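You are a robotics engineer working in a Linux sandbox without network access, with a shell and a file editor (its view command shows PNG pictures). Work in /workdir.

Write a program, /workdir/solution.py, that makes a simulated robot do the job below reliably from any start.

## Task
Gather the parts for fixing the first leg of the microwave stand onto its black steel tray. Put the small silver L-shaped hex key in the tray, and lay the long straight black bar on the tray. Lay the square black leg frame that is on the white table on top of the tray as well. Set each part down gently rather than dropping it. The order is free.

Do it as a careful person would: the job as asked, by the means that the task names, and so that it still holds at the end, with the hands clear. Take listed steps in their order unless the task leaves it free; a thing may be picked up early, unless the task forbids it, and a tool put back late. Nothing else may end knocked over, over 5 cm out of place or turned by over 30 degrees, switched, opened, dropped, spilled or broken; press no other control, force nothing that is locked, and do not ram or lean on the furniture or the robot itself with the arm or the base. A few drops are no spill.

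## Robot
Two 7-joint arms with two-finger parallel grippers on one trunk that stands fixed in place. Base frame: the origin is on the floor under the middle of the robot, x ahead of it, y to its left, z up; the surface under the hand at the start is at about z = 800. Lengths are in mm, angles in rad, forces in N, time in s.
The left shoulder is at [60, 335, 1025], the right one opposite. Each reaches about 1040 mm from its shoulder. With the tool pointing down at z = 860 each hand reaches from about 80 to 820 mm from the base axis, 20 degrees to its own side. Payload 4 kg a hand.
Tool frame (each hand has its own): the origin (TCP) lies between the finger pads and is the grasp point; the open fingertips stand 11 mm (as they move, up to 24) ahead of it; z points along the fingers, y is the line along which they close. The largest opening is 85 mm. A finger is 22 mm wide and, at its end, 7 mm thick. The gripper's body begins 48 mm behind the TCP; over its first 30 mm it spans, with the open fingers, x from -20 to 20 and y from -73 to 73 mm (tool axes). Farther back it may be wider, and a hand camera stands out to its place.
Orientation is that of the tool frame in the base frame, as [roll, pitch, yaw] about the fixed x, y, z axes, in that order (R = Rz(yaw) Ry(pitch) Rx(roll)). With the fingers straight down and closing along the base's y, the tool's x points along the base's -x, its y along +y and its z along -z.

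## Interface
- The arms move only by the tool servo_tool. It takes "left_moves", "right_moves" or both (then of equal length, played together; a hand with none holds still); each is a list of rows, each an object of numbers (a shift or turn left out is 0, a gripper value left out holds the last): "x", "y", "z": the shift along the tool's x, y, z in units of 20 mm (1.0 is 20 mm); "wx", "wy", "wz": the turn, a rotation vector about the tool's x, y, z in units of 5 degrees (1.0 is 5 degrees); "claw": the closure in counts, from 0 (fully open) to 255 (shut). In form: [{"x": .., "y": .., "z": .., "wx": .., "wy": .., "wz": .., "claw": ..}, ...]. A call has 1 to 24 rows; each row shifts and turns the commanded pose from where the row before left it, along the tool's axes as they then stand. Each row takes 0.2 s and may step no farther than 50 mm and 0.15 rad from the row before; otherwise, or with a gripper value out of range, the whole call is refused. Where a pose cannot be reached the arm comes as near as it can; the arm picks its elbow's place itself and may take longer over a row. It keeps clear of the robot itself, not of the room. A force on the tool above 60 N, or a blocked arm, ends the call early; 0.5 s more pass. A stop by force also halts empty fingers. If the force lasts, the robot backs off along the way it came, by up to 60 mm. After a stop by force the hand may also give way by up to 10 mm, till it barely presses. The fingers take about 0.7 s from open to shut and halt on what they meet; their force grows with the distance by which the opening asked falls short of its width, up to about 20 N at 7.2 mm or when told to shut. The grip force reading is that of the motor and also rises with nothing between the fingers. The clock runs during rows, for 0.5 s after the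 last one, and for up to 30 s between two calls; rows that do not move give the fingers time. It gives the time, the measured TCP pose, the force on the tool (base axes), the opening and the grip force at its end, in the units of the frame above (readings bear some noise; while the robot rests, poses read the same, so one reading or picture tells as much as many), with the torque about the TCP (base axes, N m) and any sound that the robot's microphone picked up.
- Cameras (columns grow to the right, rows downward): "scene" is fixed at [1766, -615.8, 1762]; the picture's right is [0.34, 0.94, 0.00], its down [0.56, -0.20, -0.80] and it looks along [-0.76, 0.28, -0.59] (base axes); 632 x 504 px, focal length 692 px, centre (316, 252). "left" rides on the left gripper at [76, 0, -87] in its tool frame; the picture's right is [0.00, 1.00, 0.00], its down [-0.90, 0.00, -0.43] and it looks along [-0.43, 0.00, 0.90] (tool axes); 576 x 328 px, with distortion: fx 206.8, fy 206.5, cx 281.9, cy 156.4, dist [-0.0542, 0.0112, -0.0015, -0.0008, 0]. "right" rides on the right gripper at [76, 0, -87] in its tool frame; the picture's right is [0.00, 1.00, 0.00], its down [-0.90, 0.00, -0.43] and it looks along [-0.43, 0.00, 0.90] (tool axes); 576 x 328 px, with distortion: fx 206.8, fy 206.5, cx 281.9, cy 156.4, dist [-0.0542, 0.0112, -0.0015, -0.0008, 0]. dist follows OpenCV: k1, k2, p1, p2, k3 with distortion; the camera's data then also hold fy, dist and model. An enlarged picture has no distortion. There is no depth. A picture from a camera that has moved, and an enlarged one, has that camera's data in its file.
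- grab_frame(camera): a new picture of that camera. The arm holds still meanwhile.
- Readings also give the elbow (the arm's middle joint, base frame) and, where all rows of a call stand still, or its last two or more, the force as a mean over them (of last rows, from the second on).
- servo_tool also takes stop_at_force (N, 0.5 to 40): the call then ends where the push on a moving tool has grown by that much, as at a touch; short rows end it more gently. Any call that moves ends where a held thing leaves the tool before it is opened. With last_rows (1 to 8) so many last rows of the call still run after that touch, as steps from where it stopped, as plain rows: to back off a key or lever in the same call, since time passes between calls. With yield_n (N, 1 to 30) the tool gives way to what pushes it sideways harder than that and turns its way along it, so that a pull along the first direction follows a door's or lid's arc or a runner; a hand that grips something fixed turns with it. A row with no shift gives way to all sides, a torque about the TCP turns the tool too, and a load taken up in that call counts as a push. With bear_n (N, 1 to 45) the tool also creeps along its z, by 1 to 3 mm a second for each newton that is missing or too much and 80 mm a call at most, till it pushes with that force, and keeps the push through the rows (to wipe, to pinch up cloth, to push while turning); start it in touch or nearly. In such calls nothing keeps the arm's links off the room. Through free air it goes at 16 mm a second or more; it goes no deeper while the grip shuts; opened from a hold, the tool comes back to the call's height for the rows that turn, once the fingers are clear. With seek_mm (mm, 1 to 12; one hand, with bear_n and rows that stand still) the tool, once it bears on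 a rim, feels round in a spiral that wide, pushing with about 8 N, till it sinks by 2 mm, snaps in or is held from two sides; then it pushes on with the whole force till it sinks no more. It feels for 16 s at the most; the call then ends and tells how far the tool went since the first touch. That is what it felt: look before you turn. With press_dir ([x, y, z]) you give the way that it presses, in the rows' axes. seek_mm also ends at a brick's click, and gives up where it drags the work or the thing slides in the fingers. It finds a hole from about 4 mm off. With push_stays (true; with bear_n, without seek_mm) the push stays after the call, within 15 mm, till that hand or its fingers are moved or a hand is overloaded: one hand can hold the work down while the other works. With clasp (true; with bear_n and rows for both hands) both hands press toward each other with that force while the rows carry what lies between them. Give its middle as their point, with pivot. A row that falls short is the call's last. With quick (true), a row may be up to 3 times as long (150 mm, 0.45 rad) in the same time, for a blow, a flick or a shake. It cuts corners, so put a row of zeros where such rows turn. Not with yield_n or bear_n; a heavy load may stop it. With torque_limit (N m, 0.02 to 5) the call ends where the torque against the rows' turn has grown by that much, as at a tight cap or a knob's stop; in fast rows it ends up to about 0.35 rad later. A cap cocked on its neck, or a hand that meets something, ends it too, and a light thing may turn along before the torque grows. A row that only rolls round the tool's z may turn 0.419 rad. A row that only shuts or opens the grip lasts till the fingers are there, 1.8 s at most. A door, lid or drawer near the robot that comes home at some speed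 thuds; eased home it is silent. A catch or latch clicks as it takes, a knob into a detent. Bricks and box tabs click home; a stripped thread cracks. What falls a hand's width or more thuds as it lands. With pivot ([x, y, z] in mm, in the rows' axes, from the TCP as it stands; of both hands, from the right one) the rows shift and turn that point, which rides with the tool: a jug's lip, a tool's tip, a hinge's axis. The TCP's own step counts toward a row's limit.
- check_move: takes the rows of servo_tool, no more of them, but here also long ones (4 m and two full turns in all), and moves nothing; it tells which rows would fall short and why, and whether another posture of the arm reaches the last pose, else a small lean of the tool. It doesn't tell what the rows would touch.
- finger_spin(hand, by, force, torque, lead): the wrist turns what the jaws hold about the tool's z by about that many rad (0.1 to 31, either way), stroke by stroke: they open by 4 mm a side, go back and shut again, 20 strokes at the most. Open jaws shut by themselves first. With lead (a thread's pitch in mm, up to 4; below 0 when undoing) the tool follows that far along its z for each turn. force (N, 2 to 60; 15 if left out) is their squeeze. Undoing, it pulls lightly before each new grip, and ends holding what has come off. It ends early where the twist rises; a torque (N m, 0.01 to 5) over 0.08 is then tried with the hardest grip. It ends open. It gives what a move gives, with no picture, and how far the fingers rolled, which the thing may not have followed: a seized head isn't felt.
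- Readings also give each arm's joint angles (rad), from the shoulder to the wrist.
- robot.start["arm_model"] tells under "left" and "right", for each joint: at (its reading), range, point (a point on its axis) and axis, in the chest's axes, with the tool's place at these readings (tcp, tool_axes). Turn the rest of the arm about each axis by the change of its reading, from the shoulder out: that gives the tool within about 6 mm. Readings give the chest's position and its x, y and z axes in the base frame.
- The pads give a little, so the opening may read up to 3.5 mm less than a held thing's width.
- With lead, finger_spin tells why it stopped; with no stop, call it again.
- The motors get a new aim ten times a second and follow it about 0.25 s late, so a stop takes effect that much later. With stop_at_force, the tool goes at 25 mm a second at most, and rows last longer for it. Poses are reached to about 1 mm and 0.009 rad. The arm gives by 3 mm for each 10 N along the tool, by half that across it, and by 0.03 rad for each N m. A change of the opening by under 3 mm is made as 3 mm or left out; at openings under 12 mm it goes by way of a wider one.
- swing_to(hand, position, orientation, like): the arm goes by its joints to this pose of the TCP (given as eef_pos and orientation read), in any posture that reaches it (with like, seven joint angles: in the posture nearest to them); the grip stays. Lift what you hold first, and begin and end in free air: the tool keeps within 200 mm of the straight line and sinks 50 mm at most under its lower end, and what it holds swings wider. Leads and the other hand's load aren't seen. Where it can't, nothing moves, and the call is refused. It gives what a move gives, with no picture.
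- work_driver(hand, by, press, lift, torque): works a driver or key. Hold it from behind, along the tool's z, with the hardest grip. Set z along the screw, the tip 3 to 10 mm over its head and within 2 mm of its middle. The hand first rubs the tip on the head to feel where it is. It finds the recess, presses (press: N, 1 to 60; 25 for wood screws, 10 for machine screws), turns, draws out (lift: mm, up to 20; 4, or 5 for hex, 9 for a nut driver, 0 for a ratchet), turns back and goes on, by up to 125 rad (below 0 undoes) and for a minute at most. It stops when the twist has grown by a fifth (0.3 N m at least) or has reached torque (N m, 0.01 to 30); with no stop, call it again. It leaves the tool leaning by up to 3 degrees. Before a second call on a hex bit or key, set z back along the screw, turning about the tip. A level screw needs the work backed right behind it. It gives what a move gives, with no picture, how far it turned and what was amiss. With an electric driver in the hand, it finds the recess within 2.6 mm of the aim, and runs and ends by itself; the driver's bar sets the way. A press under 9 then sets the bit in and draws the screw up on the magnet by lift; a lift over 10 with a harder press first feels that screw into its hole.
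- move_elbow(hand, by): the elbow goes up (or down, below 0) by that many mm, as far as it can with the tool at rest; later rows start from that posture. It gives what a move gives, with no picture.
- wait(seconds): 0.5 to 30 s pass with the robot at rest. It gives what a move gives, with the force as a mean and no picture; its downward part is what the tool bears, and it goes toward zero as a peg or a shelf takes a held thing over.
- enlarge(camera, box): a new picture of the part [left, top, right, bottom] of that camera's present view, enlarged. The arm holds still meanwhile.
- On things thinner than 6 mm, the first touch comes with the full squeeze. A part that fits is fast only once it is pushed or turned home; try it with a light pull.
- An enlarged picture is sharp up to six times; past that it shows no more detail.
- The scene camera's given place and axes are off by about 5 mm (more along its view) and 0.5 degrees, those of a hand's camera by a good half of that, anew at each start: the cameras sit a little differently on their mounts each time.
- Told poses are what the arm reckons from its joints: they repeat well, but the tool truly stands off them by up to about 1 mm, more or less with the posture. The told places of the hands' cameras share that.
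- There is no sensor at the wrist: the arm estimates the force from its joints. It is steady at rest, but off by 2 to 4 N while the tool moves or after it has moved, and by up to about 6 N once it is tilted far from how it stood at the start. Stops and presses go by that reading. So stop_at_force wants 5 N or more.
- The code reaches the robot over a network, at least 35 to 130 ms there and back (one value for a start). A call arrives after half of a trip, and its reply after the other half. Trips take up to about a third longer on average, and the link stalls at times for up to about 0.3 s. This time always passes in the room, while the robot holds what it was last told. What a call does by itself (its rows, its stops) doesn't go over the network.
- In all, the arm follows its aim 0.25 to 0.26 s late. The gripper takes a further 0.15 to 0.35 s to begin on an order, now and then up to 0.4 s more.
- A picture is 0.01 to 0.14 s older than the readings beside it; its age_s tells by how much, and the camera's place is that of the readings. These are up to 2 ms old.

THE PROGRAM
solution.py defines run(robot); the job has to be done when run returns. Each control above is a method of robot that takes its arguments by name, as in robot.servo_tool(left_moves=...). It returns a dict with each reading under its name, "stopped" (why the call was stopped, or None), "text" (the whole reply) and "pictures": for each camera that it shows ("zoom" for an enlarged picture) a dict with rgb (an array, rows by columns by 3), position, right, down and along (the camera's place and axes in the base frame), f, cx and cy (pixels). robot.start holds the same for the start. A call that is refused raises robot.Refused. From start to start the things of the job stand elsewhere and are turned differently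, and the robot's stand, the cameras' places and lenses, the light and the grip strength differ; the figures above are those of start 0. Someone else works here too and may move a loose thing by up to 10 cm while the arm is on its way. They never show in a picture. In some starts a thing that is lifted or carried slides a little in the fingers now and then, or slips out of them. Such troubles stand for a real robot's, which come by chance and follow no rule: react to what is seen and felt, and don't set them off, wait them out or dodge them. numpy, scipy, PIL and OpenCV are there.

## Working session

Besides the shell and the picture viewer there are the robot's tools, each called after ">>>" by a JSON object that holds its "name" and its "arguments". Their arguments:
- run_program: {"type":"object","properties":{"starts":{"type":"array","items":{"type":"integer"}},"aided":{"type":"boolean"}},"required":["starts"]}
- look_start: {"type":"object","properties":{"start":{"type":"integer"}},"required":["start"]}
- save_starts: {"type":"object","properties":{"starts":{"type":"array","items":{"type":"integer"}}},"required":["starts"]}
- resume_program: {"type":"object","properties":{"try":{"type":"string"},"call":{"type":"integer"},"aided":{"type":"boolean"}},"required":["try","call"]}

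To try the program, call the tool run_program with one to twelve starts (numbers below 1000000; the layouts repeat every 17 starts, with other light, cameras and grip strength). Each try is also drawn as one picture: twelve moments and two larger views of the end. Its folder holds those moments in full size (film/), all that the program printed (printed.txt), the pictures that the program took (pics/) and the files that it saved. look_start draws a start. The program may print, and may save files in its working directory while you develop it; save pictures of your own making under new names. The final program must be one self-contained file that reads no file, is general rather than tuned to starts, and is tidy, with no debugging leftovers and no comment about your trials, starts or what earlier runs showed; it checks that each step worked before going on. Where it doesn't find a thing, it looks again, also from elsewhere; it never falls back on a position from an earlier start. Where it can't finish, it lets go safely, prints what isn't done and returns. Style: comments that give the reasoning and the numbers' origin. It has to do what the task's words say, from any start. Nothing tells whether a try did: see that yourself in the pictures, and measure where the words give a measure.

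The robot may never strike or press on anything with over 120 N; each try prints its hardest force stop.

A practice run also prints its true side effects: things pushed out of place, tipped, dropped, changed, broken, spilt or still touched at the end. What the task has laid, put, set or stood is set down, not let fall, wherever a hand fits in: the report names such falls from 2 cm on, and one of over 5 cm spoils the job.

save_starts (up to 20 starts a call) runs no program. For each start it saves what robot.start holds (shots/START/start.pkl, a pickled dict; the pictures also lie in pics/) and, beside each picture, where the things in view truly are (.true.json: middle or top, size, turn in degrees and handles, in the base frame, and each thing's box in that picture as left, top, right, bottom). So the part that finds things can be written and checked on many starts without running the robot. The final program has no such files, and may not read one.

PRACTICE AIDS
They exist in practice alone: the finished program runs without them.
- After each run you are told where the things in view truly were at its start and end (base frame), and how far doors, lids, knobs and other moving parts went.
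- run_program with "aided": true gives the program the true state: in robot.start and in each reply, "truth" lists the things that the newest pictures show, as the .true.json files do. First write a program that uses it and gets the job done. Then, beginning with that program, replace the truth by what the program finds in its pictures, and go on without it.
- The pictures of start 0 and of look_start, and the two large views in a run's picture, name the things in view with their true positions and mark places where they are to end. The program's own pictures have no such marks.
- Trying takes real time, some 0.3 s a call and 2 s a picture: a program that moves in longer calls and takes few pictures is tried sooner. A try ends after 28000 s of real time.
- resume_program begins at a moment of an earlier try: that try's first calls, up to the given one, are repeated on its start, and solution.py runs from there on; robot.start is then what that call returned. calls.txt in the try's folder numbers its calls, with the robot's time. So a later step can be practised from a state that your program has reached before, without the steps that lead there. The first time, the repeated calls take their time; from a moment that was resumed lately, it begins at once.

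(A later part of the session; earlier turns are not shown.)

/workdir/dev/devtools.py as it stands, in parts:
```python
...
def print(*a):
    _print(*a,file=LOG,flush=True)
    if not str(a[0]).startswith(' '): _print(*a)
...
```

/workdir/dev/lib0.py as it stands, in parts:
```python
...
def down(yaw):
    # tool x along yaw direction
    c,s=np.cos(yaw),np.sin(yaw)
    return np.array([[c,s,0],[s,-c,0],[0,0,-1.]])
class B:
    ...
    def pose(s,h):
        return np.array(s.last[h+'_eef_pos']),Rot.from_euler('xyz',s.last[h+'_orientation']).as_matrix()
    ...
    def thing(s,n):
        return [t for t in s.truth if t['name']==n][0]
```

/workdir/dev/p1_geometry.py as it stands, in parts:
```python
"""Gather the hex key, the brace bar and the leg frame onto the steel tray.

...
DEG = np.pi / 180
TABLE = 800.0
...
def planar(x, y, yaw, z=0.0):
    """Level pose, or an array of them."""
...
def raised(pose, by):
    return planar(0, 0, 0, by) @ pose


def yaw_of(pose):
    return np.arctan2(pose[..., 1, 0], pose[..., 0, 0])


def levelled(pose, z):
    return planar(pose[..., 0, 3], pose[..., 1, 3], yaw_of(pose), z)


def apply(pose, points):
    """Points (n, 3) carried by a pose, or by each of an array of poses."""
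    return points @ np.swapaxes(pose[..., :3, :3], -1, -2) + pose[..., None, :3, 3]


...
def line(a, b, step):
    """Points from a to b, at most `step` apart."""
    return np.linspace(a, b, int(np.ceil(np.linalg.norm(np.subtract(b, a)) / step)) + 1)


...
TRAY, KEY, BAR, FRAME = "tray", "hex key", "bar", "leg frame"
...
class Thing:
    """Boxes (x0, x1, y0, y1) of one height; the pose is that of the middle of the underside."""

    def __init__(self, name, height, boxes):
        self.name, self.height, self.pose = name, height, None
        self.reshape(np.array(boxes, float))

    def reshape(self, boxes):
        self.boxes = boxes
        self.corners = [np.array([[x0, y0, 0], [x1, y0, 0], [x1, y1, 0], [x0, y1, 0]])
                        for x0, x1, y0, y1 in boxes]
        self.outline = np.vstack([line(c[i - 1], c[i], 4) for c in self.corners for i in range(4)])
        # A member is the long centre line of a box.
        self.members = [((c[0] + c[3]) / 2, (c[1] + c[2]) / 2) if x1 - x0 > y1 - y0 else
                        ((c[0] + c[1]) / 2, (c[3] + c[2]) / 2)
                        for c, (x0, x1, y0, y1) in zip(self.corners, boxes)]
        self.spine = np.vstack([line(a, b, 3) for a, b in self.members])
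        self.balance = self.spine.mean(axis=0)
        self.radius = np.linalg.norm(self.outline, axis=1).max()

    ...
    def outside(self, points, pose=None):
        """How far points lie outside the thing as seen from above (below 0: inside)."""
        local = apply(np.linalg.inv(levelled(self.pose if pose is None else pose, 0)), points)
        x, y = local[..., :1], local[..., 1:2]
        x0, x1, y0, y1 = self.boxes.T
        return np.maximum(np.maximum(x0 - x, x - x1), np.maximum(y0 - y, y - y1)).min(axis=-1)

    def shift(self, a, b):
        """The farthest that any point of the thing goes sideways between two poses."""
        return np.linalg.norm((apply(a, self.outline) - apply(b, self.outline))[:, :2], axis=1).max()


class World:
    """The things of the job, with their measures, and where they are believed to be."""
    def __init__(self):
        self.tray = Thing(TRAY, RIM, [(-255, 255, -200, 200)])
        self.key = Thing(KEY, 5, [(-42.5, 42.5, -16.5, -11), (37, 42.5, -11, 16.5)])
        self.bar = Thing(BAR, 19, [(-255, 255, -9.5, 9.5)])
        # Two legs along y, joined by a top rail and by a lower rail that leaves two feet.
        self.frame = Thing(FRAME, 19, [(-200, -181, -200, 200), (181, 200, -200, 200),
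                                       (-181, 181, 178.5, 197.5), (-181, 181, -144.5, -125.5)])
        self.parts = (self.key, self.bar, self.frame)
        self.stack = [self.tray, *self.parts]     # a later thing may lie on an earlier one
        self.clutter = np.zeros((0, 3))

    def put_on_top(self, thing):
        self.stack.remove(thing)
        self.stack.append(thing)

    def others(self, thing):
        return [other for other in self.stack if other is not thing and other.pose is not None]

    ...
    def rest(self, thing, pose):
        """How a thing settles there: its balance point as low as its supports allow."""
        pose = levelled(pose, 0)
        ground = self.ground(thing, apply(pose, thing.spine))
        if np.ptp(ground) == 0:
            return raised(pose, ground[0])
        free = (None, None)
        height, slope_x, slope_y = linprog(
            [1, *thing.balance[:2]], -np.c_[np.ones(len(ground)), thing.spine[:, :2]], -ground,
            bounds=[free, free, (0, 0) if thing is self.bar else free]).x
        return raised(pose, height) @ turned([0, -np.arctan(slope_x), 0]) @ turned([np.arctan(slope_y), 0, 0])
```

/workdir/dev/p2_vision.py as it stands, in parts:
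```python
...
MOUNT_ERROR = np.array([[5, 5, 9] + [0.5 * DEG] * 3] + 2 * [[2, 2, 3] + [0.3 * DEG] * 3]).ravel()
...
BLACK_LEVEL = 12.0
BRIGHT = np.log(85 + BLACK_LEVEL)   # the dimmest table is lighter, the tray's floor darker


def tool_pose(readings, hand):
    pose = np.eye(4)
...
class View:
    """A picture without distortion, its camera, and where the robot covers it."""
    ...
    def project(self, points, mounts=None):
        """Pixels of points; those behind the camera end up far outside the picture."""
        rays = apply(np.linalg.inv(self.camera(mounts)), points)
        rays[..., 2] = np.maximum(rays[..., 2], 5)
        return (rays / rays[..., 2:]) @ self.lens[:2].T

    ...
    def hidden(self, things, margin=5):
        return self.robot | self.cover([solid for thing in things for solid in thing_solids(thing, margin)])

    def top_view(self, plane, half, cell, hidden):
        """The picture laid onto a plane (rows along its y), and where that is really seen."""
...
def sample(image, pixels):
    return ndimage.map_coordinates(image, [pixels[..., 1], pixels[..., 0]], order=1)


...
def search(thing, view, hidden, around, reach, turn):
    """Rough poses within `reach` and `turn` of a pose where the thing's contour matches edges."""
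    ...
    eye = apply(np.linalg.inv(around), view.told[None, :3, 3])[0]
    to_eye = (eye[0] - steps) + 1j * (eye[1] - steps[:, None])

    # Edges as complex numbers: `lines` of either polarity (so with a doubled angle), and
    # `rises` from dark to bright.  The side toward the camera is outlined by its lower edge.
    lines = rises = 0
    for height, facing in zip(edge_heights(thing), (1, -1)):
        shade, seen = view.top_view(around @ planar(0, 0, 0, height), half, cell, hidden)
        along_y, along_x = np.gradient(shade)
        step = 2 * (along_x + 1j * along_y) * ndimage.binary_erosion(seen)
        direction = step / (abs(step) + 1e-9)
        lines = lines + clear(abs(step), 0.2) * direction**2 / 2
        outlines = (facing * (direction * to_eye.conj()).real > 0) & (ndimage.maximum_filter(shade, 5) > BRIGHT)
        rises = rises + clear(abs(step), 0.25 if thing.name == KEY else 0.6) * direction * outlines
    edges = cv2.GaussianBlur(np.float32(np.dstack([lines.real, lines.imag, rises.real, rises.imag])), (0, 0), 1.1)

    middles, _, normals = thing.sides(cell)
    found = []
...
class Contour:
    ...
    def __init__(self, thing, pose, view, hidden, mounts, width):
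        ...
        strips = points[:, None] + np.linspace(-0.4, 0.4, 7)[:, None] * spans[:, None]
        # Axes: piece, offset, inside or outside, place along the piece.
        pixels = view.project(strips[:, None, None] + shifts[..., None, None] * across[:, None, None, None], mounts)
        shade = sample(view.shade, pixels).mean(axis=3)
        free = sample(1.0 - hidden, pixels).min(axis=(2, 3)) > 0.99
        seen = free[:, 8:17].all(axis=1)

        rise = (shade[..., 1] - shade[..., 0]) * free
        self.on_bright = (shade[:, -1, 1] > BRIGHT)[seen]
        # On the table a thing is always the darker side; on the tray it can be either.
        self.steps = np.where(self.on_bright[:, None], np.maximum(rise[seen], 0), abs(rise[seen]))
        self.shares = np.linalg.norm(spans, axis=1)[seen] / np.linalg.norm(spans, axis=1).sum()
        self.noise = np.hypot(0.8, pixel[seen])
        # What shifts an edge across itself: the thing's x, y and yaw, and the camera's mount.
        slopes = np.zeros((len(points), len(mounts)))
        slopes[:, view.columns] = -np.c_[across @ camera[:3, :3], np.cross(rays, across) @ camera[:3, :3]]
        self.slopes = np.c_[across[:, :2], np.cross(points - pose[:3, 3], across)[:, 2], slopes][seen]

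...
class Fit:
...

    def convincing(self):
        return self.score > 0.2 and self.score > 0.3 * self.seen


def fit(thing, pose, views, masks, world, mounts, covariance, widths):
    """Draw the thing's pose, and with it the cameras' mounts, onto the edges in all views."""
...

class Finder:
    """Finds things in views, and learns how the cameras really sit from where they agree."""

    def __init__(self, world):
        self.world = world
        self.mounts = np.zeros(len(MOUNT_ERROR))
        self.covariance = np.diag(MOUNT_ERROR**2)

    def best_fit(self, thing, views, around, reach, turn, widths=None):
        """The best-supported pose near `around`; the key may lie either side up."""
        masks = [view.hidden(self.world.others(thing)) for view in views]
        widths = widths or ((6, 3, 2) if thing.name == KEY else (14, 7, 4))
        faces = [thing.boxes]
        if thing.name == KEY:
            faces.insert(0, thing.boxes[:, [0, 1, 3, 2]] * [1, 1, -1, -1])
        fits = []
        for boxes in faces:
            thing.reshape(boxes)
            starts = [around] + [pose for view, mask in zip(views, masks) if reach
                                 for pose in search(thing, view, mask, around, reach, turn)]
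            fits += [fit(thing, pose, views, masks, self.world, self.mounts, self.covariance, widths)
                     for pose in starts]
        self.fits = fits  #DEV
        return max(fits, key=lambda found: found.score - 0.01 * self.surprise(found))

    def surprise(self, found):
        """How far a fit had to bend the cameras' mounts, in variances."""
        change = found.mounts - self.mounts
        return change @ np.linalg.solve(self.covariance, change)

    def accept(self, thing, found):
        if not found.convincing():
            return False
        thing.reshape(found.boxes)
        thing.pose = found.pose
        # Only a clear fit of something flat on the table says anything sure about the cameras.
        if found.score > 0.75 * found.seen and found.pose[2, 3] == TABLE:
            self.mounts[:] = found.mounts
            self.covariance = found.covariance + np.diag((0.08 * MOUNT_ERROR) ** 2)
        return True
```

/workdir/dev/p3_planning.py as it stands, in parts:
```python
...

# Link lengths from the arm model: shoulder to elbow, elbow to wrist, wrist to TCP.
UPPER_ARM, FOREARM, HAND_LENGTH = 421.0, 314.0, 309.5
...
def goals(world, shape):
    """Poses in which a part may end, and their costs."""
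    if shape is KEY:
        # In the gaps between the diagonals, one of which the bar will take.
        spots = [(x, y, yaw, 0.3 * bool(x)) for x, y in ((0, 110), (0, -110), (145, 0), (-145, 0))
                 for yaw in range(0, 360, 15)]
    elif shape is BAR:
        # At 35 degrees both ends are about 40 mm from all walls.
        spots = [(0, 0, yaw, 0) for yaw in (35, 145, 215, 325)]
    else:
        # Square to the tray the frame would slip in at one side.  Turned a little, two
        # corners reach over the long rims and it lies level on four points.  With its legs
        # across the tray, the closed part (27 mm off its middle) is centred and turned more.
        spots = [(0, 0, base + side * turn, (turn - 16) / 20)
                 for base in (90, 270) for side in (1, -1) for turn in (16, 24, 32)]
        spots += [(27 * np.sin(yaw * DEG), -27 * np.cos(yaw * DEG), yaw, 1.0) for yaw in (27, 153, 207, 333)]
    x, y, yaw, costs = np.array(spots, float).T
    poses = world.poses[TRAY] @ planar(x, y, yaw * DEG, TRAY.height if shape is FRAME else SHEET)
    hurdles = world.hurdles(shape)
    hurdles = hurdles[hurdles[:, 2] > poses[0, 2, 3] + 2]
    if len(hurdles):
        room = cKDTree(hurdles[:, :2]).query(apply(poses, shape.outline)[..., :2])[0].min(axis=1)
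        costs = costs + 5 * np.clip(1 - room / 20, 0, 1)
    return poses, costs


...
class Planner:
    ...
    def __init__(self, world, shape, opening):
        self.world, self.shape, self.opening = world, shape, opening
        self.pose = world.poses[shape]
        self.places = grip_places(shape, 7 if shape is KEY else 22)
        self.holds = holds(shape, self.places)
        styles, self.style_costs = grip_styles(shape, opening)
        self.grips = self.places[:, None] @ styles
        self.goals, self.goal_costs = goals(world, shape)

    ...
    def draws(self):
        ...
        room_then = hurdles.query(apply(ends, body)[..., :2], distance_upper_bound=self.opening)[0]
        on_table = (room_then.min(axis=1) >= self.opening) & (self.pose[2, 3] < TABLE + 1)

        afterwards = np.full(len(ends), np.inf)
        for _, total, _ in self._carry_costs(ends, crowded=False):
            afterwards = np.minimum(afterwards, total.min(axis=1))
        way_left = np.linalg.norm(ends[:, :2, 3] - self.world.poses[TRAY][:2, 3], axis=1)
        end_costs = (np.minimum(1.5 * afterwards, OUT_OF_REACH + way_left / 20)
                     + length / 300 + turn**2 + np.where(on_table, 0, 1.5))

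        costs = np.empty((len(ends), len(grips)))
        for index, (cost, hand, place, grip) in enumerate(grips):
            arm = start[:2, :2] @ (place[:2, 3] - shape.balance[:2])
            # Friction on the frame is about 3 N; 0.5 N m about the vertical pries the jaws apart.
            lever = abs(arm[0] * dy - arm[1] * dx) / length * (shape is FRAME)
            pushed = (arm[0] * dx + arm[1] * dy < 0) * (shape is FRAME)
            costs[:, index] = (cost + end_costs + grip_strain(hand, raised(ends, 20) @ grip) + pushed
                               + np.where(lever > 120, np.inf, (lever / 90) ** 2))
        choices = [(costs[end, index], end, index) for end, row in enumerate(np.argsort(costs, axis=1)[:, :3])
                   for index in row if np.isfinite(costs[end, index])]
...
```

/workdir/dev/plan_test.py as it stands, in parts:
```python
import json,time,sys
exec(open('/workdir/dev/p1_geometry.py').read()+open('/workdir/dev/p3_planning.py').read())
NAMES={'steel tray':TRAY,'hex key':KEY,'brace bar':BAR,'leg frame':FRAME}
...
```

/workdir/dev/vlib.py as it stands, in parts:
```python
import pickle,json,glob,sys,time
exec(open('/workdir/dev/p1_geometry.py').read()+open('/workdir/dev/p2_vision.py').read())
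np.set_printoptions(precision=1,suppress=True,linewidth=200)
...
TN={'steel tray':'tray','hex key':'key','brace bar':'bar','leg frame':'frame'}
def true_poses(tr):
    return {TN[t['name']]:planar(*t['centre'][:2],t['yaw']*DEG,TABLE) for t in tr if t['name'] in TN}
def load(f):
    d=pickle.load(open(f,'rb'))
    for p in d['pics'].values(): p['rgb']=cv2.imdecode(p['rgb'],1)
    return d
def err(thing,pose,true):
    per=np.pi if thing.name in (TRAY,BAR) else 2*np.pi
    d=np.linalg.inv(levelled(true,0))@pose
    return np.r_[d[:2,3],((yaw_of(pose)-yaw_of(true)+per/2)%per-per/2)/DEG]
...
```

View /workdir/pics/a.png

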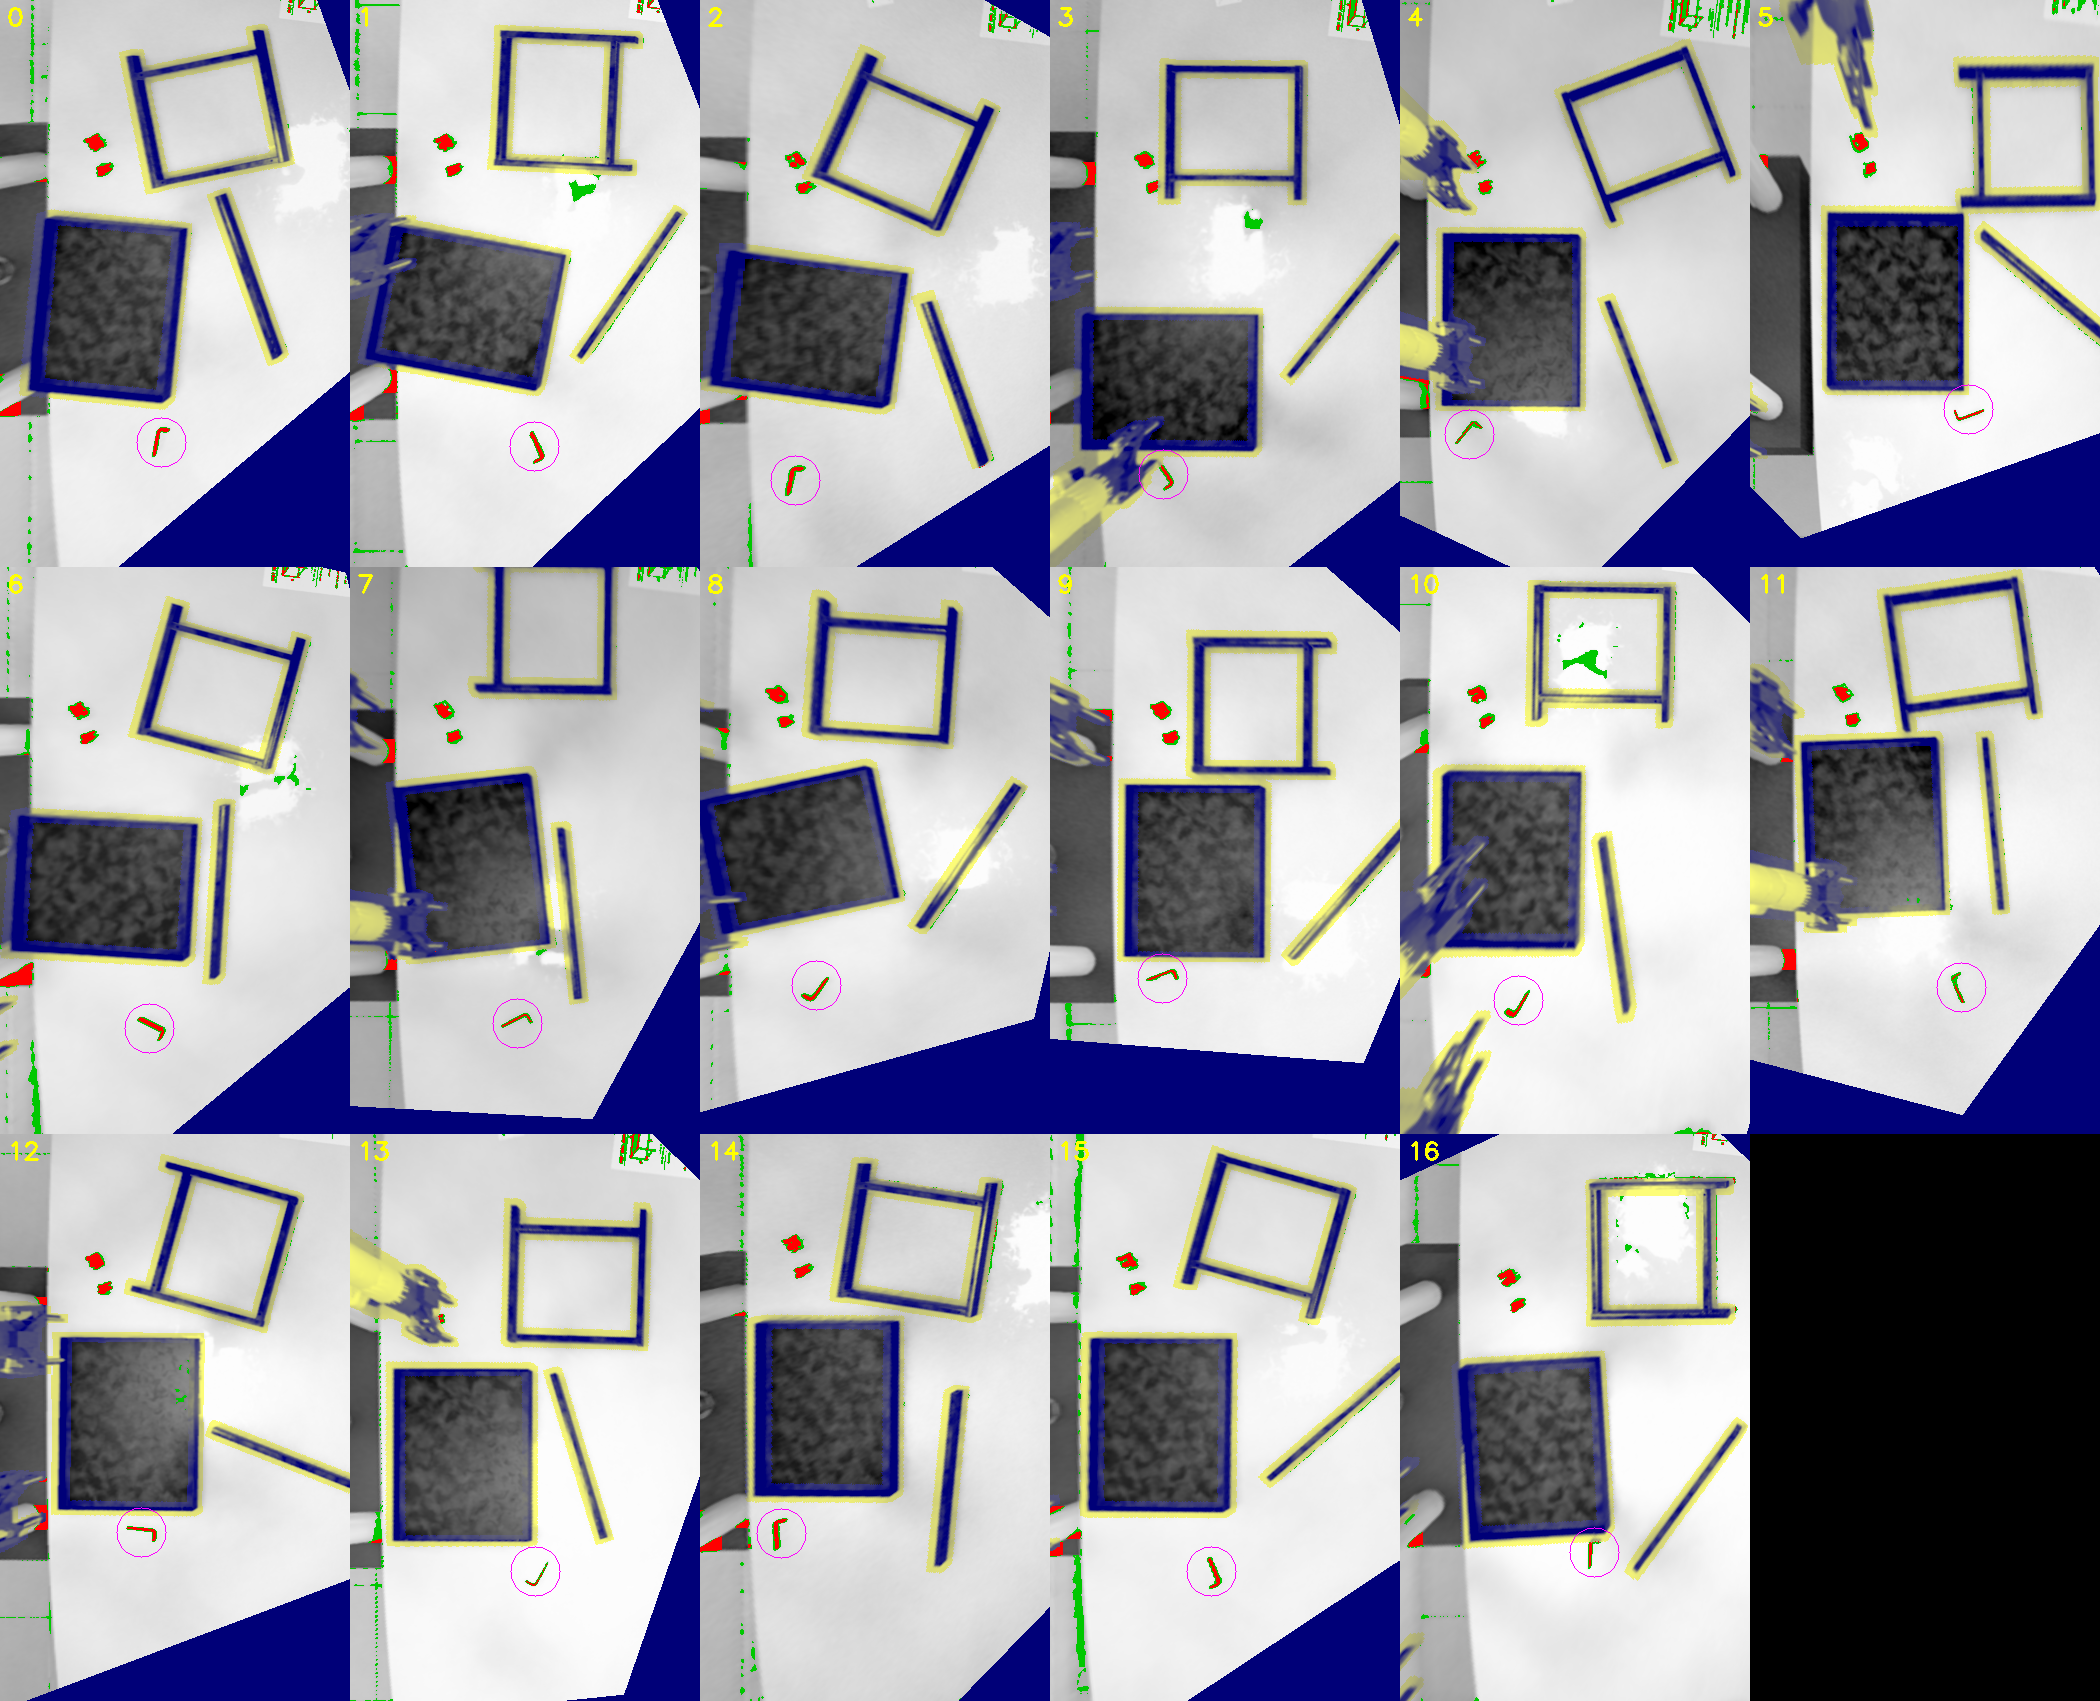

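```bash
cd /workdir/dev && cat > t_key.py <<'EOF'
exec(open('/workdir/dev/vlib.py').read())
for s in sys.argv[1:]:
    d=pickle.load(open(f'/workdir/shots/{s}/start.pkl','rb'))
    T=true_poses(json.load(open(f'/workdir/shots/{int(s)%17}/pics/000_scene.true.json'))['things'])
    w=World(); F=Finder(w); F.mounts[:],F.covariance,P=pickle.load(open(f'/workdir/cache/{s}.pkl','rb'))
    for n in P: getattr(w,n).pose=P[n]
    v=View('scene',d['pictures']['scene'],d,F.mounts); t0=time.time()
    f=F.best_fit(w.key,[v],planar(650,0,0,TABLE),850,np.pi)
    far=[g for g in F.fits if np.linalg.norm(g.pose[:2,3]-T['key'][:2,3])>60]
    r=max(far,key=lambda g:g.score)
    print(s,err(w.key,f.pose,T['key']),f'{f.score:.2f}/{f.seen:.2f}','flip' if f.boxes[0,2]>0 else '','far rival %.2f'%r.score,r.pose[:2,3],'%.0fs'%(time.time()-t0),flush=True)
EOF
(OMP_NUM_THREADS=1 python3 t_key.py $(seq 0 16) > /tmp/a.txt 2>&1 & OMP_NUM_THREADS=1 python3 t_key.py $(seq 101 117) > /tmp/b.txt 2>&1; wait); cat /tmp/a.txt /tmp/b.txt
```

```text
0 [ 814.5 -647.3  -10.2] 0.93/1.00  far rival 0.93 [  37.9 -435.5] 12s
1 [-1011.2   -14.3  -152.9] 0.94/1.00 flip far rival 0.94 [ 172.6 -425.1] 13s
2 [ 955.4 -431.1 -100.4] 0.96/1.00 flip far rival 0.96 [  77.3 -424.8] 13s
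3 [-942.2 -371.7 -145.2] 0.93/1.00 flip far rival 0.93 [ 170.3 -415. ] 13s
4 [ -56.1 -128.1  141.7] 0.92/1.00  far rival 0.92 [122.9 421.7] 13s
5 [485.3  75.9 -69.8] 0.96/1.00  far rival 0.96 [224.  473.7] 13s
6 [-751.1 -693.2 -115.4] 0.95/1.00 flip far rival 0.95 [ 125.8 -418.3] 13s
7 [-317.3 -261.2   26.8] 0.92/1.00 flip far rival 0.92 [148.2 438.4] 13s
8 [215.6 274.5  55.3] 0.96/1.00  far rival 0.96 [ 51.5 424.2] 13s
9 [-161.5  -26.3  109.9] 0.92/1.00  far rival 0.92 [226.9 417.3] 13s
10 [-657.4  709.7  150.5] 0.97/1.00 flip far rival 0.97 [ 120.1 -474.2] 13s
11 [ 208.2 -494.1  114.7] 0.90/1.00 flip far rival 0.90 [148.6 440.5] 13s
12 [-290.7   71.9   82.9] 0.97/1.00  far rival 0.97 [177.4 388.1] 13s
13 [185.3 442.3 -30.2] 0.96/1.00  far rival 0.96 [129.3 411.6] 13s
14 [ -30.2 -140.4   91. ] 0.95/1.00 flip far rival 0.95 [154.4 385.5] 13s
15 [-1018.9    91.3   112.7] 0.94/1.00 flip far rival 0.94 [  51.8 -439.2] 13s
16 [ 863.4 -468.2   -2.8] 0.97/1.00 flip far rival 0.97 [ 209.6 -480.8] 13s
101 [ 899.5 -456.    -2.6] 0.98/1.00 flip far rival 0.98 [ 223.7 -516.1] 13s
102 [ 829.9 -518.5   -9.6] 0.93/1.00 flip far rival 0.93 [ 167.5 -428.3] 13s
103 [-1085.9   127.7  -153.4] 0.93/1.00  far rival 0.93 [  12.2 -430.1] 13s
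104 [ 164.6 -195.6  169.8] 0.95/1.00  far rival 0.95 [172.  394.9] 13s
105 [-951.3 -345.9  -54.2] 0.97/1.00  far rival 0.97 [ 143.8 -408. ] 13s
106 [-100.5  -92.1  142.4] 0.96/1.00  far rival 0.96 [125.  478.8] 13s
107 [660.1 179.8  20.7] 0.96/1.00  far rival 0.96 [ 24.2 435.8] 13s
108 [-753.5 -686.5 -115.7] 0.94/1.00 flip far rival 0.94 [ 120.7 -413.4] 13s
109 [-410.5 -310.7 -150.7] 0.93/1.00  far rival 0.93 [ 42.7 438.4] 13s
110 [-551.6  729.5  145.3] 0.96/1.00 flip far rival 0.96 [ 118.8 -465.3] 13s
111 [-382.2 -110.6  -68. ] 0.92/1.00  far rival 0.92 [ -9.5 417.8] 13s
112 [133.2 245.5 -32.7] 0.92/1.00  far rival 0.92 [126.8 442.6] 13s
113 [ 267.9 -561.1  -63.3] 0.96/1.00  far rival 0.96 [ 62.3 416.1] 13s
114 [-382.1 -753.8  -95.5] 0.93/1.00 flip far rival 0.93 [ 172.8 -442.6] 13s
115 [-514.1  898.4   60.7] 0.96/1.00 flip far rival 0.96 [  69.5 -421.2] 13s
116 [868.6 -74.    3. ] 0.97/1.00 flip far rival 0.97 [ 173.6 -515.6] 13s
117 [-200.7  360.7 -160.6] 0.93/1.00 flip far rival 0.93 [123.5 419.2] 13s
```

```bash
cd /workdir/dev && python3 - <<'EOF'
import re
s=open('p2_vision.py').read()
s=s.replace('''        along_y, along_x = np.gradient(shade)
''','''        if thing.name == KEY:
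            # Keep only thin lines, whether dark on the table or light on the tray.
            shade = 2 * BRIGHT - abs(shade - cv2.medianBlur(np.uint8(40 * shade + 0.5), 17) / 40)
        along_y, along_x = np.gradient(shade)
''')
s=s.replace('''        self.on_bright = (shade[:, -1, 1] > BRIGHT)[seen]
''','''        far_side = view.project(strips - (1.5 * thing.height + 4) * across[:, None], mounts)
        far_shade = (sample(view.shade, far_side) * sample(1.0 - hidden, far_side)).mean(axis=1)
        self.on_bright = (np.maximum(shade[:, -1, 1], far_shade) > BRIGHT)[seen]
''')
s=s.replace('''
    def convincing(self):
        return self.score > 0.2 and self.score > 0.3 * self.seen
''','')
s=s[:s.index('class Finder:')]+'''class Finder:
    """Finds things in views, and learns how the cameras really sit from where they agree."""

    def __init__(self, world):
        self.world = world
        self.mounts = np.zeros(len(MOUNT_ERROR))
        self.covariance = np.diag(MOUNT_ERROR**2)

    def best_fit(self, thing, views, around=None, reach=0, turn=np.pi, widths=None):
        """The best-supported pose: the expected one, or one within `reach` and `turn` of `around`."""
        masks = [view.hidden(self.world.others(thing)) for view in views]
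        widths = widths or ((6, 3, 2) if thing.name == KEY else (14, 7, 4))
        expected, fits = thing.boxes, []
        for boxes in thing.aspects:
            thing.reshape(boxes)
            starts = [] if thing.pose is None else [thing.pose]
            starts += [pose for view, mask in zip(views, masks) if reach
                       for pose in search(thing, view, mask, around, reach, turn)]
            fits += [fit(thing, pose, views, masks, self.world, self.mounts, self.covariance, widths)
                     for pose in starts]
        thing.reshape(expected)
        self.fits = fits  #DEV
        return max(fits, key=lambda found: self._merit(thing, found), default=None)

    def _merit(self, thing, found):
        """A fit's score, less what speaks against it."""
        bend = found.mounts - self.mounts
        merit = found.score - 0.01 * bend @ np.linalg.solve(self.covariance, bend)
        if thing.pose is not None:
            # Black on black the bar's ends hardly show: a mere tie leaves a thing where it was.
            merit -= found.seen * min(thing.shift(thing.pose, found.pose) / 400, 0.12)
        if len(found.boxes) < len(thing.aspects[0]):
            # Only at the tray's wall can the key's short arm stand up or hang down.
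            long_arm = apply(found.pose, line(*thing.members[0], 5))
            merit -= found.seen * (0.3 if abs(self.world.tray.outside(long_arm)).min() < 25 else 1)
        return merit

    def accept(self, thing, found, needed=0.3):
        """Take a fit as the thing's pose if its edges bear it out to the needed degree."""
        show_fit(self, thing, found, needed)  #DEV
        if found is None or found.score < needed * max(found.seen, 0.7):
            return False
        thing.reshape(found.boxes)
        thing.pose = found.pose
        if thing.name == KEY:
            # The pads are taller than the rim: from the surface they also catch a key that leans.
            thing.pose = levelled(found.pose, apply(found.pose, thing.spine)[:, 2].min())
        # Only a clear fit of something flat on the table says anything sure about the cameras.
        if found.score > 0.7 * found.seen and found.pose[2, 3] == TABLE:
            self.mounts[:] = found.mounts
            self.covariance = found.covariance + np.diag((0.08 * MOUNT_ERROR) ** 2)
        return True


def dark_spots(view, known, darker):
    """Outlines of small things that are this much darker than the table, beside the known ones."""
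    cell = 3.0
    half = int(WORKSPACE_REACH / cell)
    shade, seen = view.top_view(raised(WORKSPACE, 4), half, cell, view.hidden(known, margin=12))
    # The table as it would look with gaps of up to 45 mm filled, but without its glare.
    table = np.minimum(ndimage.grey_closing(shade, 15), np.median(shade[seen & (shade > BRIGHT)]) + 0.1)
    spots = np.uint8(seen & (table > BRIGHT) & (table - shade > darker))
    outlines = cv2.findContours(spots, cv2.RETR_EXTERNAL, cv2.CHAIN_APPROX_NONE)[0]
    return [WORKSPACE[:2, 3] + (outline[:, 0] - half) * cell for outline in outlines]


def extent(outline):
    """Width and length of the smallest rectangle round an outline."""
    return np.sort(cv2.minAreaRect(np.float32(outline))[1])

'''
s=s.replace('''BRIGHT = np.log(85 + BLACK_LEVEL)   # the dimmest table is lighter, the tray's floor darker
''','''BRIGHT = np.log(85 + BLACK_LEVEL)   # the dimmest table is lighter, the tray's floor darker
# A square of table that takes in everything the arms could get hold of.
WORKSPACE, WORKSPACE_REACH = planar(650, 0, 0, TABLE), 850.0
''')
open('p2_vision.py','w').write(s)

s=open('p1_geometry.py').read()
s=s.replace('''    """Boxes (x0, x1, y0, y1) of one height; the pose is that of the middle of the underside."""

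    def __init__(self, name, height, boxes):
        self.name, self.height, self.pose = name, height, None
        self.reshape(np.array(boxes, float))
''','''    """Boxes (x0, x1, y0, y1) of one height; the pose is that of the middle of the underside.

    A thing that looks different as it lies one way or another has several aspects.
    """

    def __init__(self, name, height, *aspects):
        self.name, self.height = name, height
        self.pose, self.found = None, False
        self.aspects = [np.array(boxes, float) for boxes in aspects]
        self.reshape(self.aspects[0])
''')
s=s.replace('''        self.key = Thing(KEY, 5, [(-42.5, 42.5, -16.5, -11), (37, 42.5, -11, 16.5)])
''','''        # The key's short arm points to either side, or else up or down.
        long_arm = (-42.5, 42.5, -2.75, 2.75)
        self.key = Thing(KEY, 5, [long_arm, (37, 42.5, 2.75, 30.25)], [long_arm, (37, 42.5, -30.25, -2.75)],
                         [long_arm])
''')
s=s.replace("(0, 0) if thing is self.bar else free","(0, 0) if len(thing.boxes) == 1 else free")
open('p1_geometry.py','w').write(s)

s=open('vlib.py').read()
s=s.replace("return {TN[t['name']]:planar(*t['centre'][:2],t['yaw']*DEG,TABLE) for","return {TN[t['name']]:planar(*t['centre'][:2],t['yaw']*DEG,TABLE)@planar(0,-13.75*(t['name']=='hex key'),0) for")
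s+="def show_fit(*a): pass\n"
open('vlib.py','w').write(s)

s=open('p3_planning.py').read()
a=s.index('# Link lengths from'); b=s.index('HOVER = ')
s=s[:a]+s[b:]
s=re.sub(r'(self\.)?shape is not (KEY|BAR|FRAME)',lambda m:(m[1] or '')+'shape.name != '+m[2],s)
s=re.sub(r'(self\.)?shape is (KEY|BAR|FRAME)',lambda m:(m[1] or '')+'shape.name == '+m[2],s)
s=s.replace('world.poses[TRAY]','world.tray.pose').replace('world.poses[shape]','shape.pose').replace('TRAY.height','RIM')
s=re.sub(r'\bshape\b','part',s)
s=s.replace('''                     + length / 300 + turn**2 + np.where(on_table, 0, 1.5))
''','''                     + length / 300 + turn**2 + np.where(on_table, 0, 1.5))
        # The table is only known to reach as near to the robot as the tray does.
        end_costs[ends[:, 0, 3] < min(self.world.tray.pose[0, 3], start[0, 3])] = np.inf
''')
open('p3_planning.py','w').write(s)
EOF
cat > t_replay.py <<'EOF'
exec(open('/workdir/dev/vlib.py').read())
PN={'tray':'tray','hex key':'key','bar':'bar','leg frame':'frame','steel tray':'tray','brace bar':'bar'}
rng=np.random.default_rng(0)
for run in sys.argv[1:]:
    fs=sorted(glob.glob(f'/workdir/runs/{run}/look*.pkl'))
    d=load(fs[0]); w=World(); F=Finder(w)
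    F.mounts[:],F.covariance,P=pickle.load(open(f'/workdir/cache/{run.split("start")[1]}.pkl','rb'))
    for n in P: getattr(w,n).pose=P[n]
    print(run)
    d=load(fs[1]); v=View('scene',d['pics']['scene'],d['state'],F.mounts)
    print('  clutter',[(o.mean(0).round(),extent(o).round()) for o in dark_spots(v,w.others(w.key),0.25) if extent(o)[0]>=8])
    print('  key?',[(o.mean(0).round(),extent(o).round()) for o in sorted(dark_spots(v,w.others(w.key),0.12),key=lambda o:np.linalg.norm(extent(o)-[34,92]))[:3]])
    for i,fn in enumerate(fs[2:],2):
        d=load(fn); n=PN[d['tag']]; th=getattr(w,n)
        T=true_poses(d['truth']); prior={PN[k]:v for k,v in d['prior'].items()}
        prior['key']=prior['key']@planar(0,-13.75,0)
        if n!='tray': w.put_on_top(th)
        V=[View(c,p,d['state'],F.mounts) for c,p in d['pics'].items()]
        t0=time.time()
        k=1 if prior[n][2,3]==TABLE else 0.06
        a=rng.uniform(0,6.28); r=rng.uniform(0,100)*k
        th.pose=planar(prior[n][0,3]+r*np.cos(a),prior[n][1,3]+r*np.sin(a),yaw_of(prior[n])+k*rng.uniform(-.3,.3),prior[n][2,3])
        f=F.best_fit(th,V,th.pose,130,np.pi if n=='key' else 30*DEG)
        ok=F.accept(th,f)
        if not ok: th.pose=prior[n]
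        e=err(th,f.pose,T[n]) if n in T else np.zeros(3)*np.nan
        rival=max([g.score for g in F.fits if th.shift(g.pose,f.pose)>12 or not np.array_equal(g.boxes,f.boxes)] or [0])
        asp=[k for k,b in enumerate(th.aspects) if b is f.boxes][0]
        print(f'  {i:2d} {n:5} {"".join(c[0] for c in d["pics"]):3} z{f.pose[2,3]:.0f} err {e} {f.score:.2f}/{f.seen:.2f} rival {rival:.2f} {"" if ok else "REJ"} {"ASPECT%d"%asp if asp else ""} {"BAD" if np.hypot(*e[:2])>8 or abs(e[2])>3 else ""} {"LOW" if f.score<0.55*f.seen else ""} {time.time()-t0:.1f}s',flush=True)
EOF
(OMP_NUM_THREADS=1 python3 t_replay.py 009_start1 009_start2 009_start5 009_start8 > /tmp/a.txt 2>&1 & OMP_NUM_THREADS=1 python3 t_replay.py 009_start3 009_start4 009_start9 009_start12 005_start0 > /tmp/b.txt 2>&1; wait); cat /tmp/a.txt /tmp/b.txt | grep -E "^0|BAD|REJ|LOW|ASP|clutter|key\?|Error|line" | sed 's/array//g; s/, dtype=float32//g'
```

```text
009_start1
  clutter [(([610., 495.]), ([30., 91.])), (([ 60., 396.]), ([34., 72.])), (([-65., 348.]), ([ 30., 232.])), (([176., 298.]), ([36., 74.])), (([-55.,  -6.]), ([50., 63.])), (([ 359., -342.]), ([28., 43.])), (([ 177., -339.]), ([32., 82.])), (([ 331., -422.]), ([43., 45.])), (([ 954., -834.]), ([23., 37.]))]
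  key? [(([610., 496.]), ([33., 93.])), (([ 176., -338.]), ([36., 90.])), (([ 59., 397.]), ([35., 74.]))]
   5 key   sl  z800 err [-2.9  1.6  0. ] 0.70/1.32 rival 0.71    LOW 5.6s
   9 key   s   z802 err [-4.2 -0.6  6.4] 0.35/1.00 rival 0.44   BAD LOW 2.8s
  20 bar   sl  z802 err [17.1  0.7  0.2] 0.89/1.38 rival 0.88   BAD  0.9s
  22 bar   s   z802 err [17.3  0.5  0.2] 0.68/0.98 rival 0.21   BAD  0.4s
009_start2
  clutter [(([326., 584.]), ([30., 93.])), (([ 56., 401.]), ([42., 48.])), (([175., 345.]), ([ 9., 33.])), (([-110.,  339.]), ([11., 66.])), (([ 363., -289.]), ([27., 41.])), (([ 334., -370.]), ([41., 43.])), (([ -95., -390.]), ([ 8., 28.]))]
  key? [(([327., 586.]), ([ 36., 100.])), (([-129., -307.]), ([12., 78.])), (([ 973., -783.]), ([39., 63.]))]
   3 key   s   z800 err [-10.4  -9.3   0.6] 0.73/1.00 rival 0.83   BAD  2.9s
   5 key   sl  z800 err [-12.4  -4.7  -1.5] 0.46/1.09 rival 0.44   BAD LOW 5.6s
   9 key   s   z802 err [-2.2 -7.9 -0.9] 0.85/1.00 rival 0.92   BAD  2.8s
  22 bar   s   z802 err [-2.  -3.9 -3.2] 0.57/0.91 rival 0.53   BAD  0.4s
  28 tray  s   z800 err [ 4.7 -7.8 -0.6] 0.80/1.00 rival 0.42   BAD  0.5s
  32 tray  s   z800 err [ 2.4 -8.1 -1. ] 0.57/0.74 rival -0.16   BAD  0.6s
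  34 tray  s   z800 err [ 3.3 -7.7 -0.8] 0.55/0.68 rival -0.15   BAD  0.6s
009_start5
  clutter [(([ 13., 503.]), ([22., 50.])), (([701., 394.]), ([27., 87.])), (([-121.,  -55.]), ([ 55., 165.])), (([-193., -160.]), ([18., 21.])), (([ 410., -345.]), ([31., 31.])), (([ -28., -339.]), ([32., 78.])), (([  96., -368.]), ([21., 39.])), (([ 377., -423.]), ([37., 47.]))]
  key? [(([701., 394.]), ([31., 87.])), (([ 376., -425.]), ([47., 54.])), (([1154., -820.]), ([ 6., 61.]))]
   5 key   sl  z800 err [-1.2 -1.7  0. ] 0.50/1.05 rival 0.71    LOW 5.6s
  20 bar   sr  z802 err [11.7 -1.4  0. ] 0.62/1.27 rival 0.57   BAD LOW 0.9s
  22 bar   s   z802 err [11.7 -1.  -0. ] 0.44/0.95 rival 0.36   BAD LOW 0.4s
009_start8
  clutter [(([397., 423.]), ([28., 91.])), (([123., 368.]), ([ 9., 30.])), (([  31., -285.]), ([ 9., 30.])), (([ 118., -362.]), ([12., 33.])), (([ 305., -386.]), ([28., 36.])), (([  31., -406.]), ([30., 42.])), (([ 277., -469.]), ([40., 56.])), (([1276., -501.]), ([9., 9.]))]
  key? [(([396., 421.]), ([32., 96.])), (([   4., -295.]), ([ 12., 102.])), (([1254., -509.]), ([39., 68.]))]
   3 key   s   z800 err [11.2  3.3  0.5] 0.73/1.00 rival 0.71   BAD  2.7s
   4 key   sl  z800 err [-2.2  1.2  0.4] 1.01/2.00 rival 1.34    LOW 5.3s
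   5 key   sl  z800 err [1.2 1.8 1.2] 0.66/1.28 rival 0.89    LOW 5.4s
   9 key   s   z802 err [9.2 5.5 0.6] 0.91/1.00 rival 0.91   BAD  2.8s
  10 tray  s   z800 err [-8.   1.1  0.1] 0.89/1.00 rival 0.00   BAD  0.6s
  14 tray  s   z800 err [-8.7  0.4  0.1] 0.76/0.87 rival -0.11   BAD  0.6s
  15 bar   sl  z802 err [-15.3  -3.    0.1] 1.03/1.46 rival 1.05   BAD  0.9s
  16 tray  s   z800 err [-8.7  0.4  0.1] 0.89/1.00 rival -0.13   BAD  0.6s
  18 tray  s   z800 err [-8.7  0.4  0.1] 0.89/1.00 rival 0.66   BAD  0.6s
009_start3
  clutter [(([396., 576.]), ([26., 84.])), (([ 28., 410.]), ([39., 63.])), (([ 357., -290.]), ([27., 36.])), (([ 170., -326.]), ([35., 67.])), (([ 332., -371.]), ([40., 46.])), (([ 954., -816.]), ([27., 72.]))]
  key? [(([395., 576.]), ([34., 91.])), (([ 26., 411.]), ([36., 79.])), (([ 927., -811.]), ([17., 94.]))]
   3 key   s   z800 err [-1.9  9.   0.7] 0.82/1.00 rival 0.86   BAD  2.6s
  22 bar   s   z802 err [18.7  1.9  0.1] 0.56/1.00 rival 0.22   BAD  0.4s
009_start4
  clutter [(([131., 365.]), ([13., 27.])), (([127., 310.]), ([27., 51.])), (([-94.,  11.]), ([ 9., 27.])), (([-66., -26.]), ([ 9., 24.])), (([ 304., -292.]), ([31., 35.])), (([ -27., -322.]), ([27., 33.])), (([ 117., -351.]), ([33., 39.])), (([ 276., -373.]), ([35., 48.])), (([  50., -410.]), ([39., 42.])), (([ 893., -812.]), ([12., 73.]))]
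  key? [(([253., 443.]), ([32., 93.])), (([125., 330.]), ([36., 87.])), (([ 867., -799.]), ([17., 91.]))]
   3 key   s   z800 err [-4.2 -4.5  0.2] 0.52/1.00 rival 0.55    LOW 2.9s
   9 key   s   z802 err [ 3.1  1.8 -2.7] 0.20/1.00 rival 0.24 REJ   LOW 2.8s
  28 frame slr z822 err [ 0.2 -0.1 -0.1] 0.58/1.09 rival 0.42    LOW 1.7s
  30 frame s   z822 err [4.9 4.1 0. ] 0.32/0.61 rival 0.31    LOW 0.5s
009_start9
  clutter [(([390., 374.]), ([25., 87.])), (([-63.,   2.]), ([46., 74.])), (([  13., -296.]), ([15., 33.])), (([ 410., -339.]), ([32., 41.])), (([  38., -407.]), ([42., 69.])), (([ 380., -421.]), ([40., 50.]))]
  key? [(([389., 375.]), ([31., 93.])), (([  37., -408.]), ([39., 80.])), (([-62.,   2.]), ([48., 82.]))]
   7 key   sl  z802 err [-1.2 -1.4 -0.4] 1.03/2.00 rival 1.34    LOW 5.8s
   9 key   s   z802 err [ 1.2  1.9 -0.3] 0.33/1.00 rival 0.39    LOW 2.9s
  13 bar   sl  z800 err [-18.3   1.7   0.5] 0.78/1.17 rival 0.75   BAD  0.8s
  20 bar   sl  z802 err [ 1.5 -2.  -2.6] 0.76/1.51 rival 0.71    LOW 0.8s
  22 bar   s   z802 err [  0.2 -12.7   0.2] 0.39/1.00 rival 0.37   BAD LOW 0.4s
009_start12
  clutter [(([ 22., 413.]), ([37., 78.])), (([481., 340.]), ([30., 90.])), (([-33., 320.]), ([20., 97.])), (([176., 302.]), ([36., 69.])), (([ 176., -322.]), ([36., 72.])), (([ 364., -389.]), ([28., 45.])), (([ 333., -469.]), ([41., 46.]))]
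  key? [(([481., 341.]), ([32., 91.])), (([177., 296.]), ([39., 87.])), (([ 21., 414.]), ([38., 81.]))]
   4 key   sl  z800 err [3.1 2.  0.1] 0.70/2.00 rival 0.35    LOW 5.5s
   5 key   sl  z800 err [0.9 2.  0.8] 0.60/1.30 rival 0.55    LOW 5.7s
   7 key   sl  z802 err [ 2.5 -0.3  1.3] 0.78/2.00 rival 1.01    LOW 5.4s
   9 key   s   z802 err [ 2.8 -3.7  0.4] 0.09/1.00 rival 0.12 REJ   LOW 2.7s
  20 bar   sl  z802 err [-6.6  6.  -2.6] 0.77/1.55 rival 0.67   BAD LOW 0.8s
  22 bar   s   z802 err [-4.7 -2.1 -4.5] 0.47/1.00 rival 0.46   BAD LOW 0.4s
005_start0
  clutter [(([524., 468.]), ([28., 90.])), (([ 78., 383.]), ([39., 66.])), (([-79., 356.]), ([ 28., 274.])), (([-74.,   1.]), ([ 50., 157.])), (([ 361., -342.]), ([28., 43.])), (([ -67., -354.]), ([ 28., 173.])), (([ 332., -423.]), ([45., 45.])), (([ 950., -838.]), ([12., 24.]))]
  key? [(([524., 469.]), ([31., 97.])), (([ 76., 385.]), ([42., 69.])), (([ 972., -833.]), ([27., 57.]))]
  11 key   sl  z812 err [-0.8 21.3 -0.4] 0.81/1.21 rival 1.04   BAD  5.1s
  13 key   s   z814 err [ 6.9 18.8  0.5] 0.28/0.48 rival 0.33   BAD  2.5s
  14 key   sl  z814 err [-3.2 20.5  0.8] 0.76/1.03 rival 0.84   BAD  5.2s
  15 key   sl  z814 err [-3.7 20.2  0.7] 0.76/1.03 rival 0.85   BAD  5.1s
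  17 key   s   z812 err [-4.9 19.2 -1.6] 0.31/0.64 rival 0.37   BAD LOW 2.5s
  18 key   sl  z814 err [-5.3 19.9 -0.2] 0.77/1.03 rival 0.75   BAD  6.0s
  19 key   sl  z814 err [-4.3 20.3  0.2] 0.77/1.03 rival 0.86   BAD  5.3s
  21 key   s   z813 err [ 4.6 18.8 -0. ] 0.26/0.48 rival 0.32   BAD LOW 2.4s
  22 key   sl  z814 err [-5.5 20.3 -0.9] 0.77/1.03 rival 0.82   BAD  5.5s
  23 key   sl  z813 err [-5.5 20.1  0.8] 0.65/0.93 rival 0.85   BAD  5.6s
  25 key   s   z814 err [-6.  18.9 -1.6] 0.43/0.68 rival 0.32   BAD  2.8s
  26 key   sl  z814 err [-6.3 22.5  0.7] 0.62/1.06 rival 0.85  ASPECT1 BAD  5.7s
  27 key   sl  z813 err [-6.4 20.5 -0.5] 0.69/0.93 rival 0.81   BAD  5.3s
  29 key   s   z813 err [-6.3 19.4  0.9] 0.33/0.58 rival 0.36   BAD  2.6s
  30 key   sl  z813 err [-6.6 20.4 -0.5] 0.68/0.93 rival 0.80   BAD  5.1s
  31 key   sl  z812 err [-1.  22.8  2. ] 0.79/1.16 rival 0.92  ASPECT1 BAD  5.0s
  33 key   s   z813 err [-6.7 19.1  0.7] 0.35/0.58 rival 0.41   BAD  2.6s
  34 key   sl  z813 err [-7.3 20.3 -0.4] 0.60/0.83 rival 0.93   BAD  5.1s
  35 key   sl  z813 err [-6.8 20.7 -0.8] 0.67/0.93 rival 0.80   BAD  5.1s
  37 key   s   z813 err [ 3.7 18.   1. ] 0.28/0.48 rival 0.41   BAD  2.5s
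  38 key   sl  z813 err [-6.9 20.6 -0.6] 0.72/0.98 rival 0.63   BAD  5.2s
  39 key   sl  z813 err [-7.4 21.2 -0.7] 0.67/0.93 rival 0.90   BAD  5.5s
  41 key   s   z812 err [-6.7 18.8 -2.4] 0.30/0.64 rival 0.46   BAD LOW 2.7s
  42 key   sl  z813 err [-6.8 21.5 -0.9] 0.75/1.03 rival 0.75   BAD  5.3s
  43 key   sl  z812 err [-0.6 22.9  0.5] 0.79/1.21 rival 0.95  ASPECT1 BAD  5.6s
  48 tray  s   z800 err [ 0.4 10.3  0.2] 0.70/0.87 rival -0.54   BAD  0.6s
  50 tray  s   z800 err [0.1 9.9 0.3] 0.81/0.97 rival -0.41   BAD  0.6s
  51 bar   s   z802 err [4.9 8.7 0.2] 0.80/1.00 rival 0.43   BAD  0.4s
  52 tray  s   z800 err [-0.2  9.6  0.3] 0.81/0.97 rival 0.48   BAD  0.6s
  57 tray  s   z800 err [-0.3  9.5  0.3] 0.74/0.84 rival 0.15   BAD  0.5s
  58 frame s   z812 err [-3.9 -5.3 -0.1] 0.07/0.91 rival 0.09 REJ   LOW 0.5s
  61 tray  s   z800 err [-0.4  9.4  0.3] 0.49/0.59 rival 0.13   BAD  0.5s
  63 tray  s   z800 err [-0.5  9.2  0.2] 0.46/0.59 rival -0.05   BAD  0.5s
  64 frame s   z822 err [ 2.4 -1.7  1.8] 0.26/0.49 rival 0.16    LOW 0.5s
```

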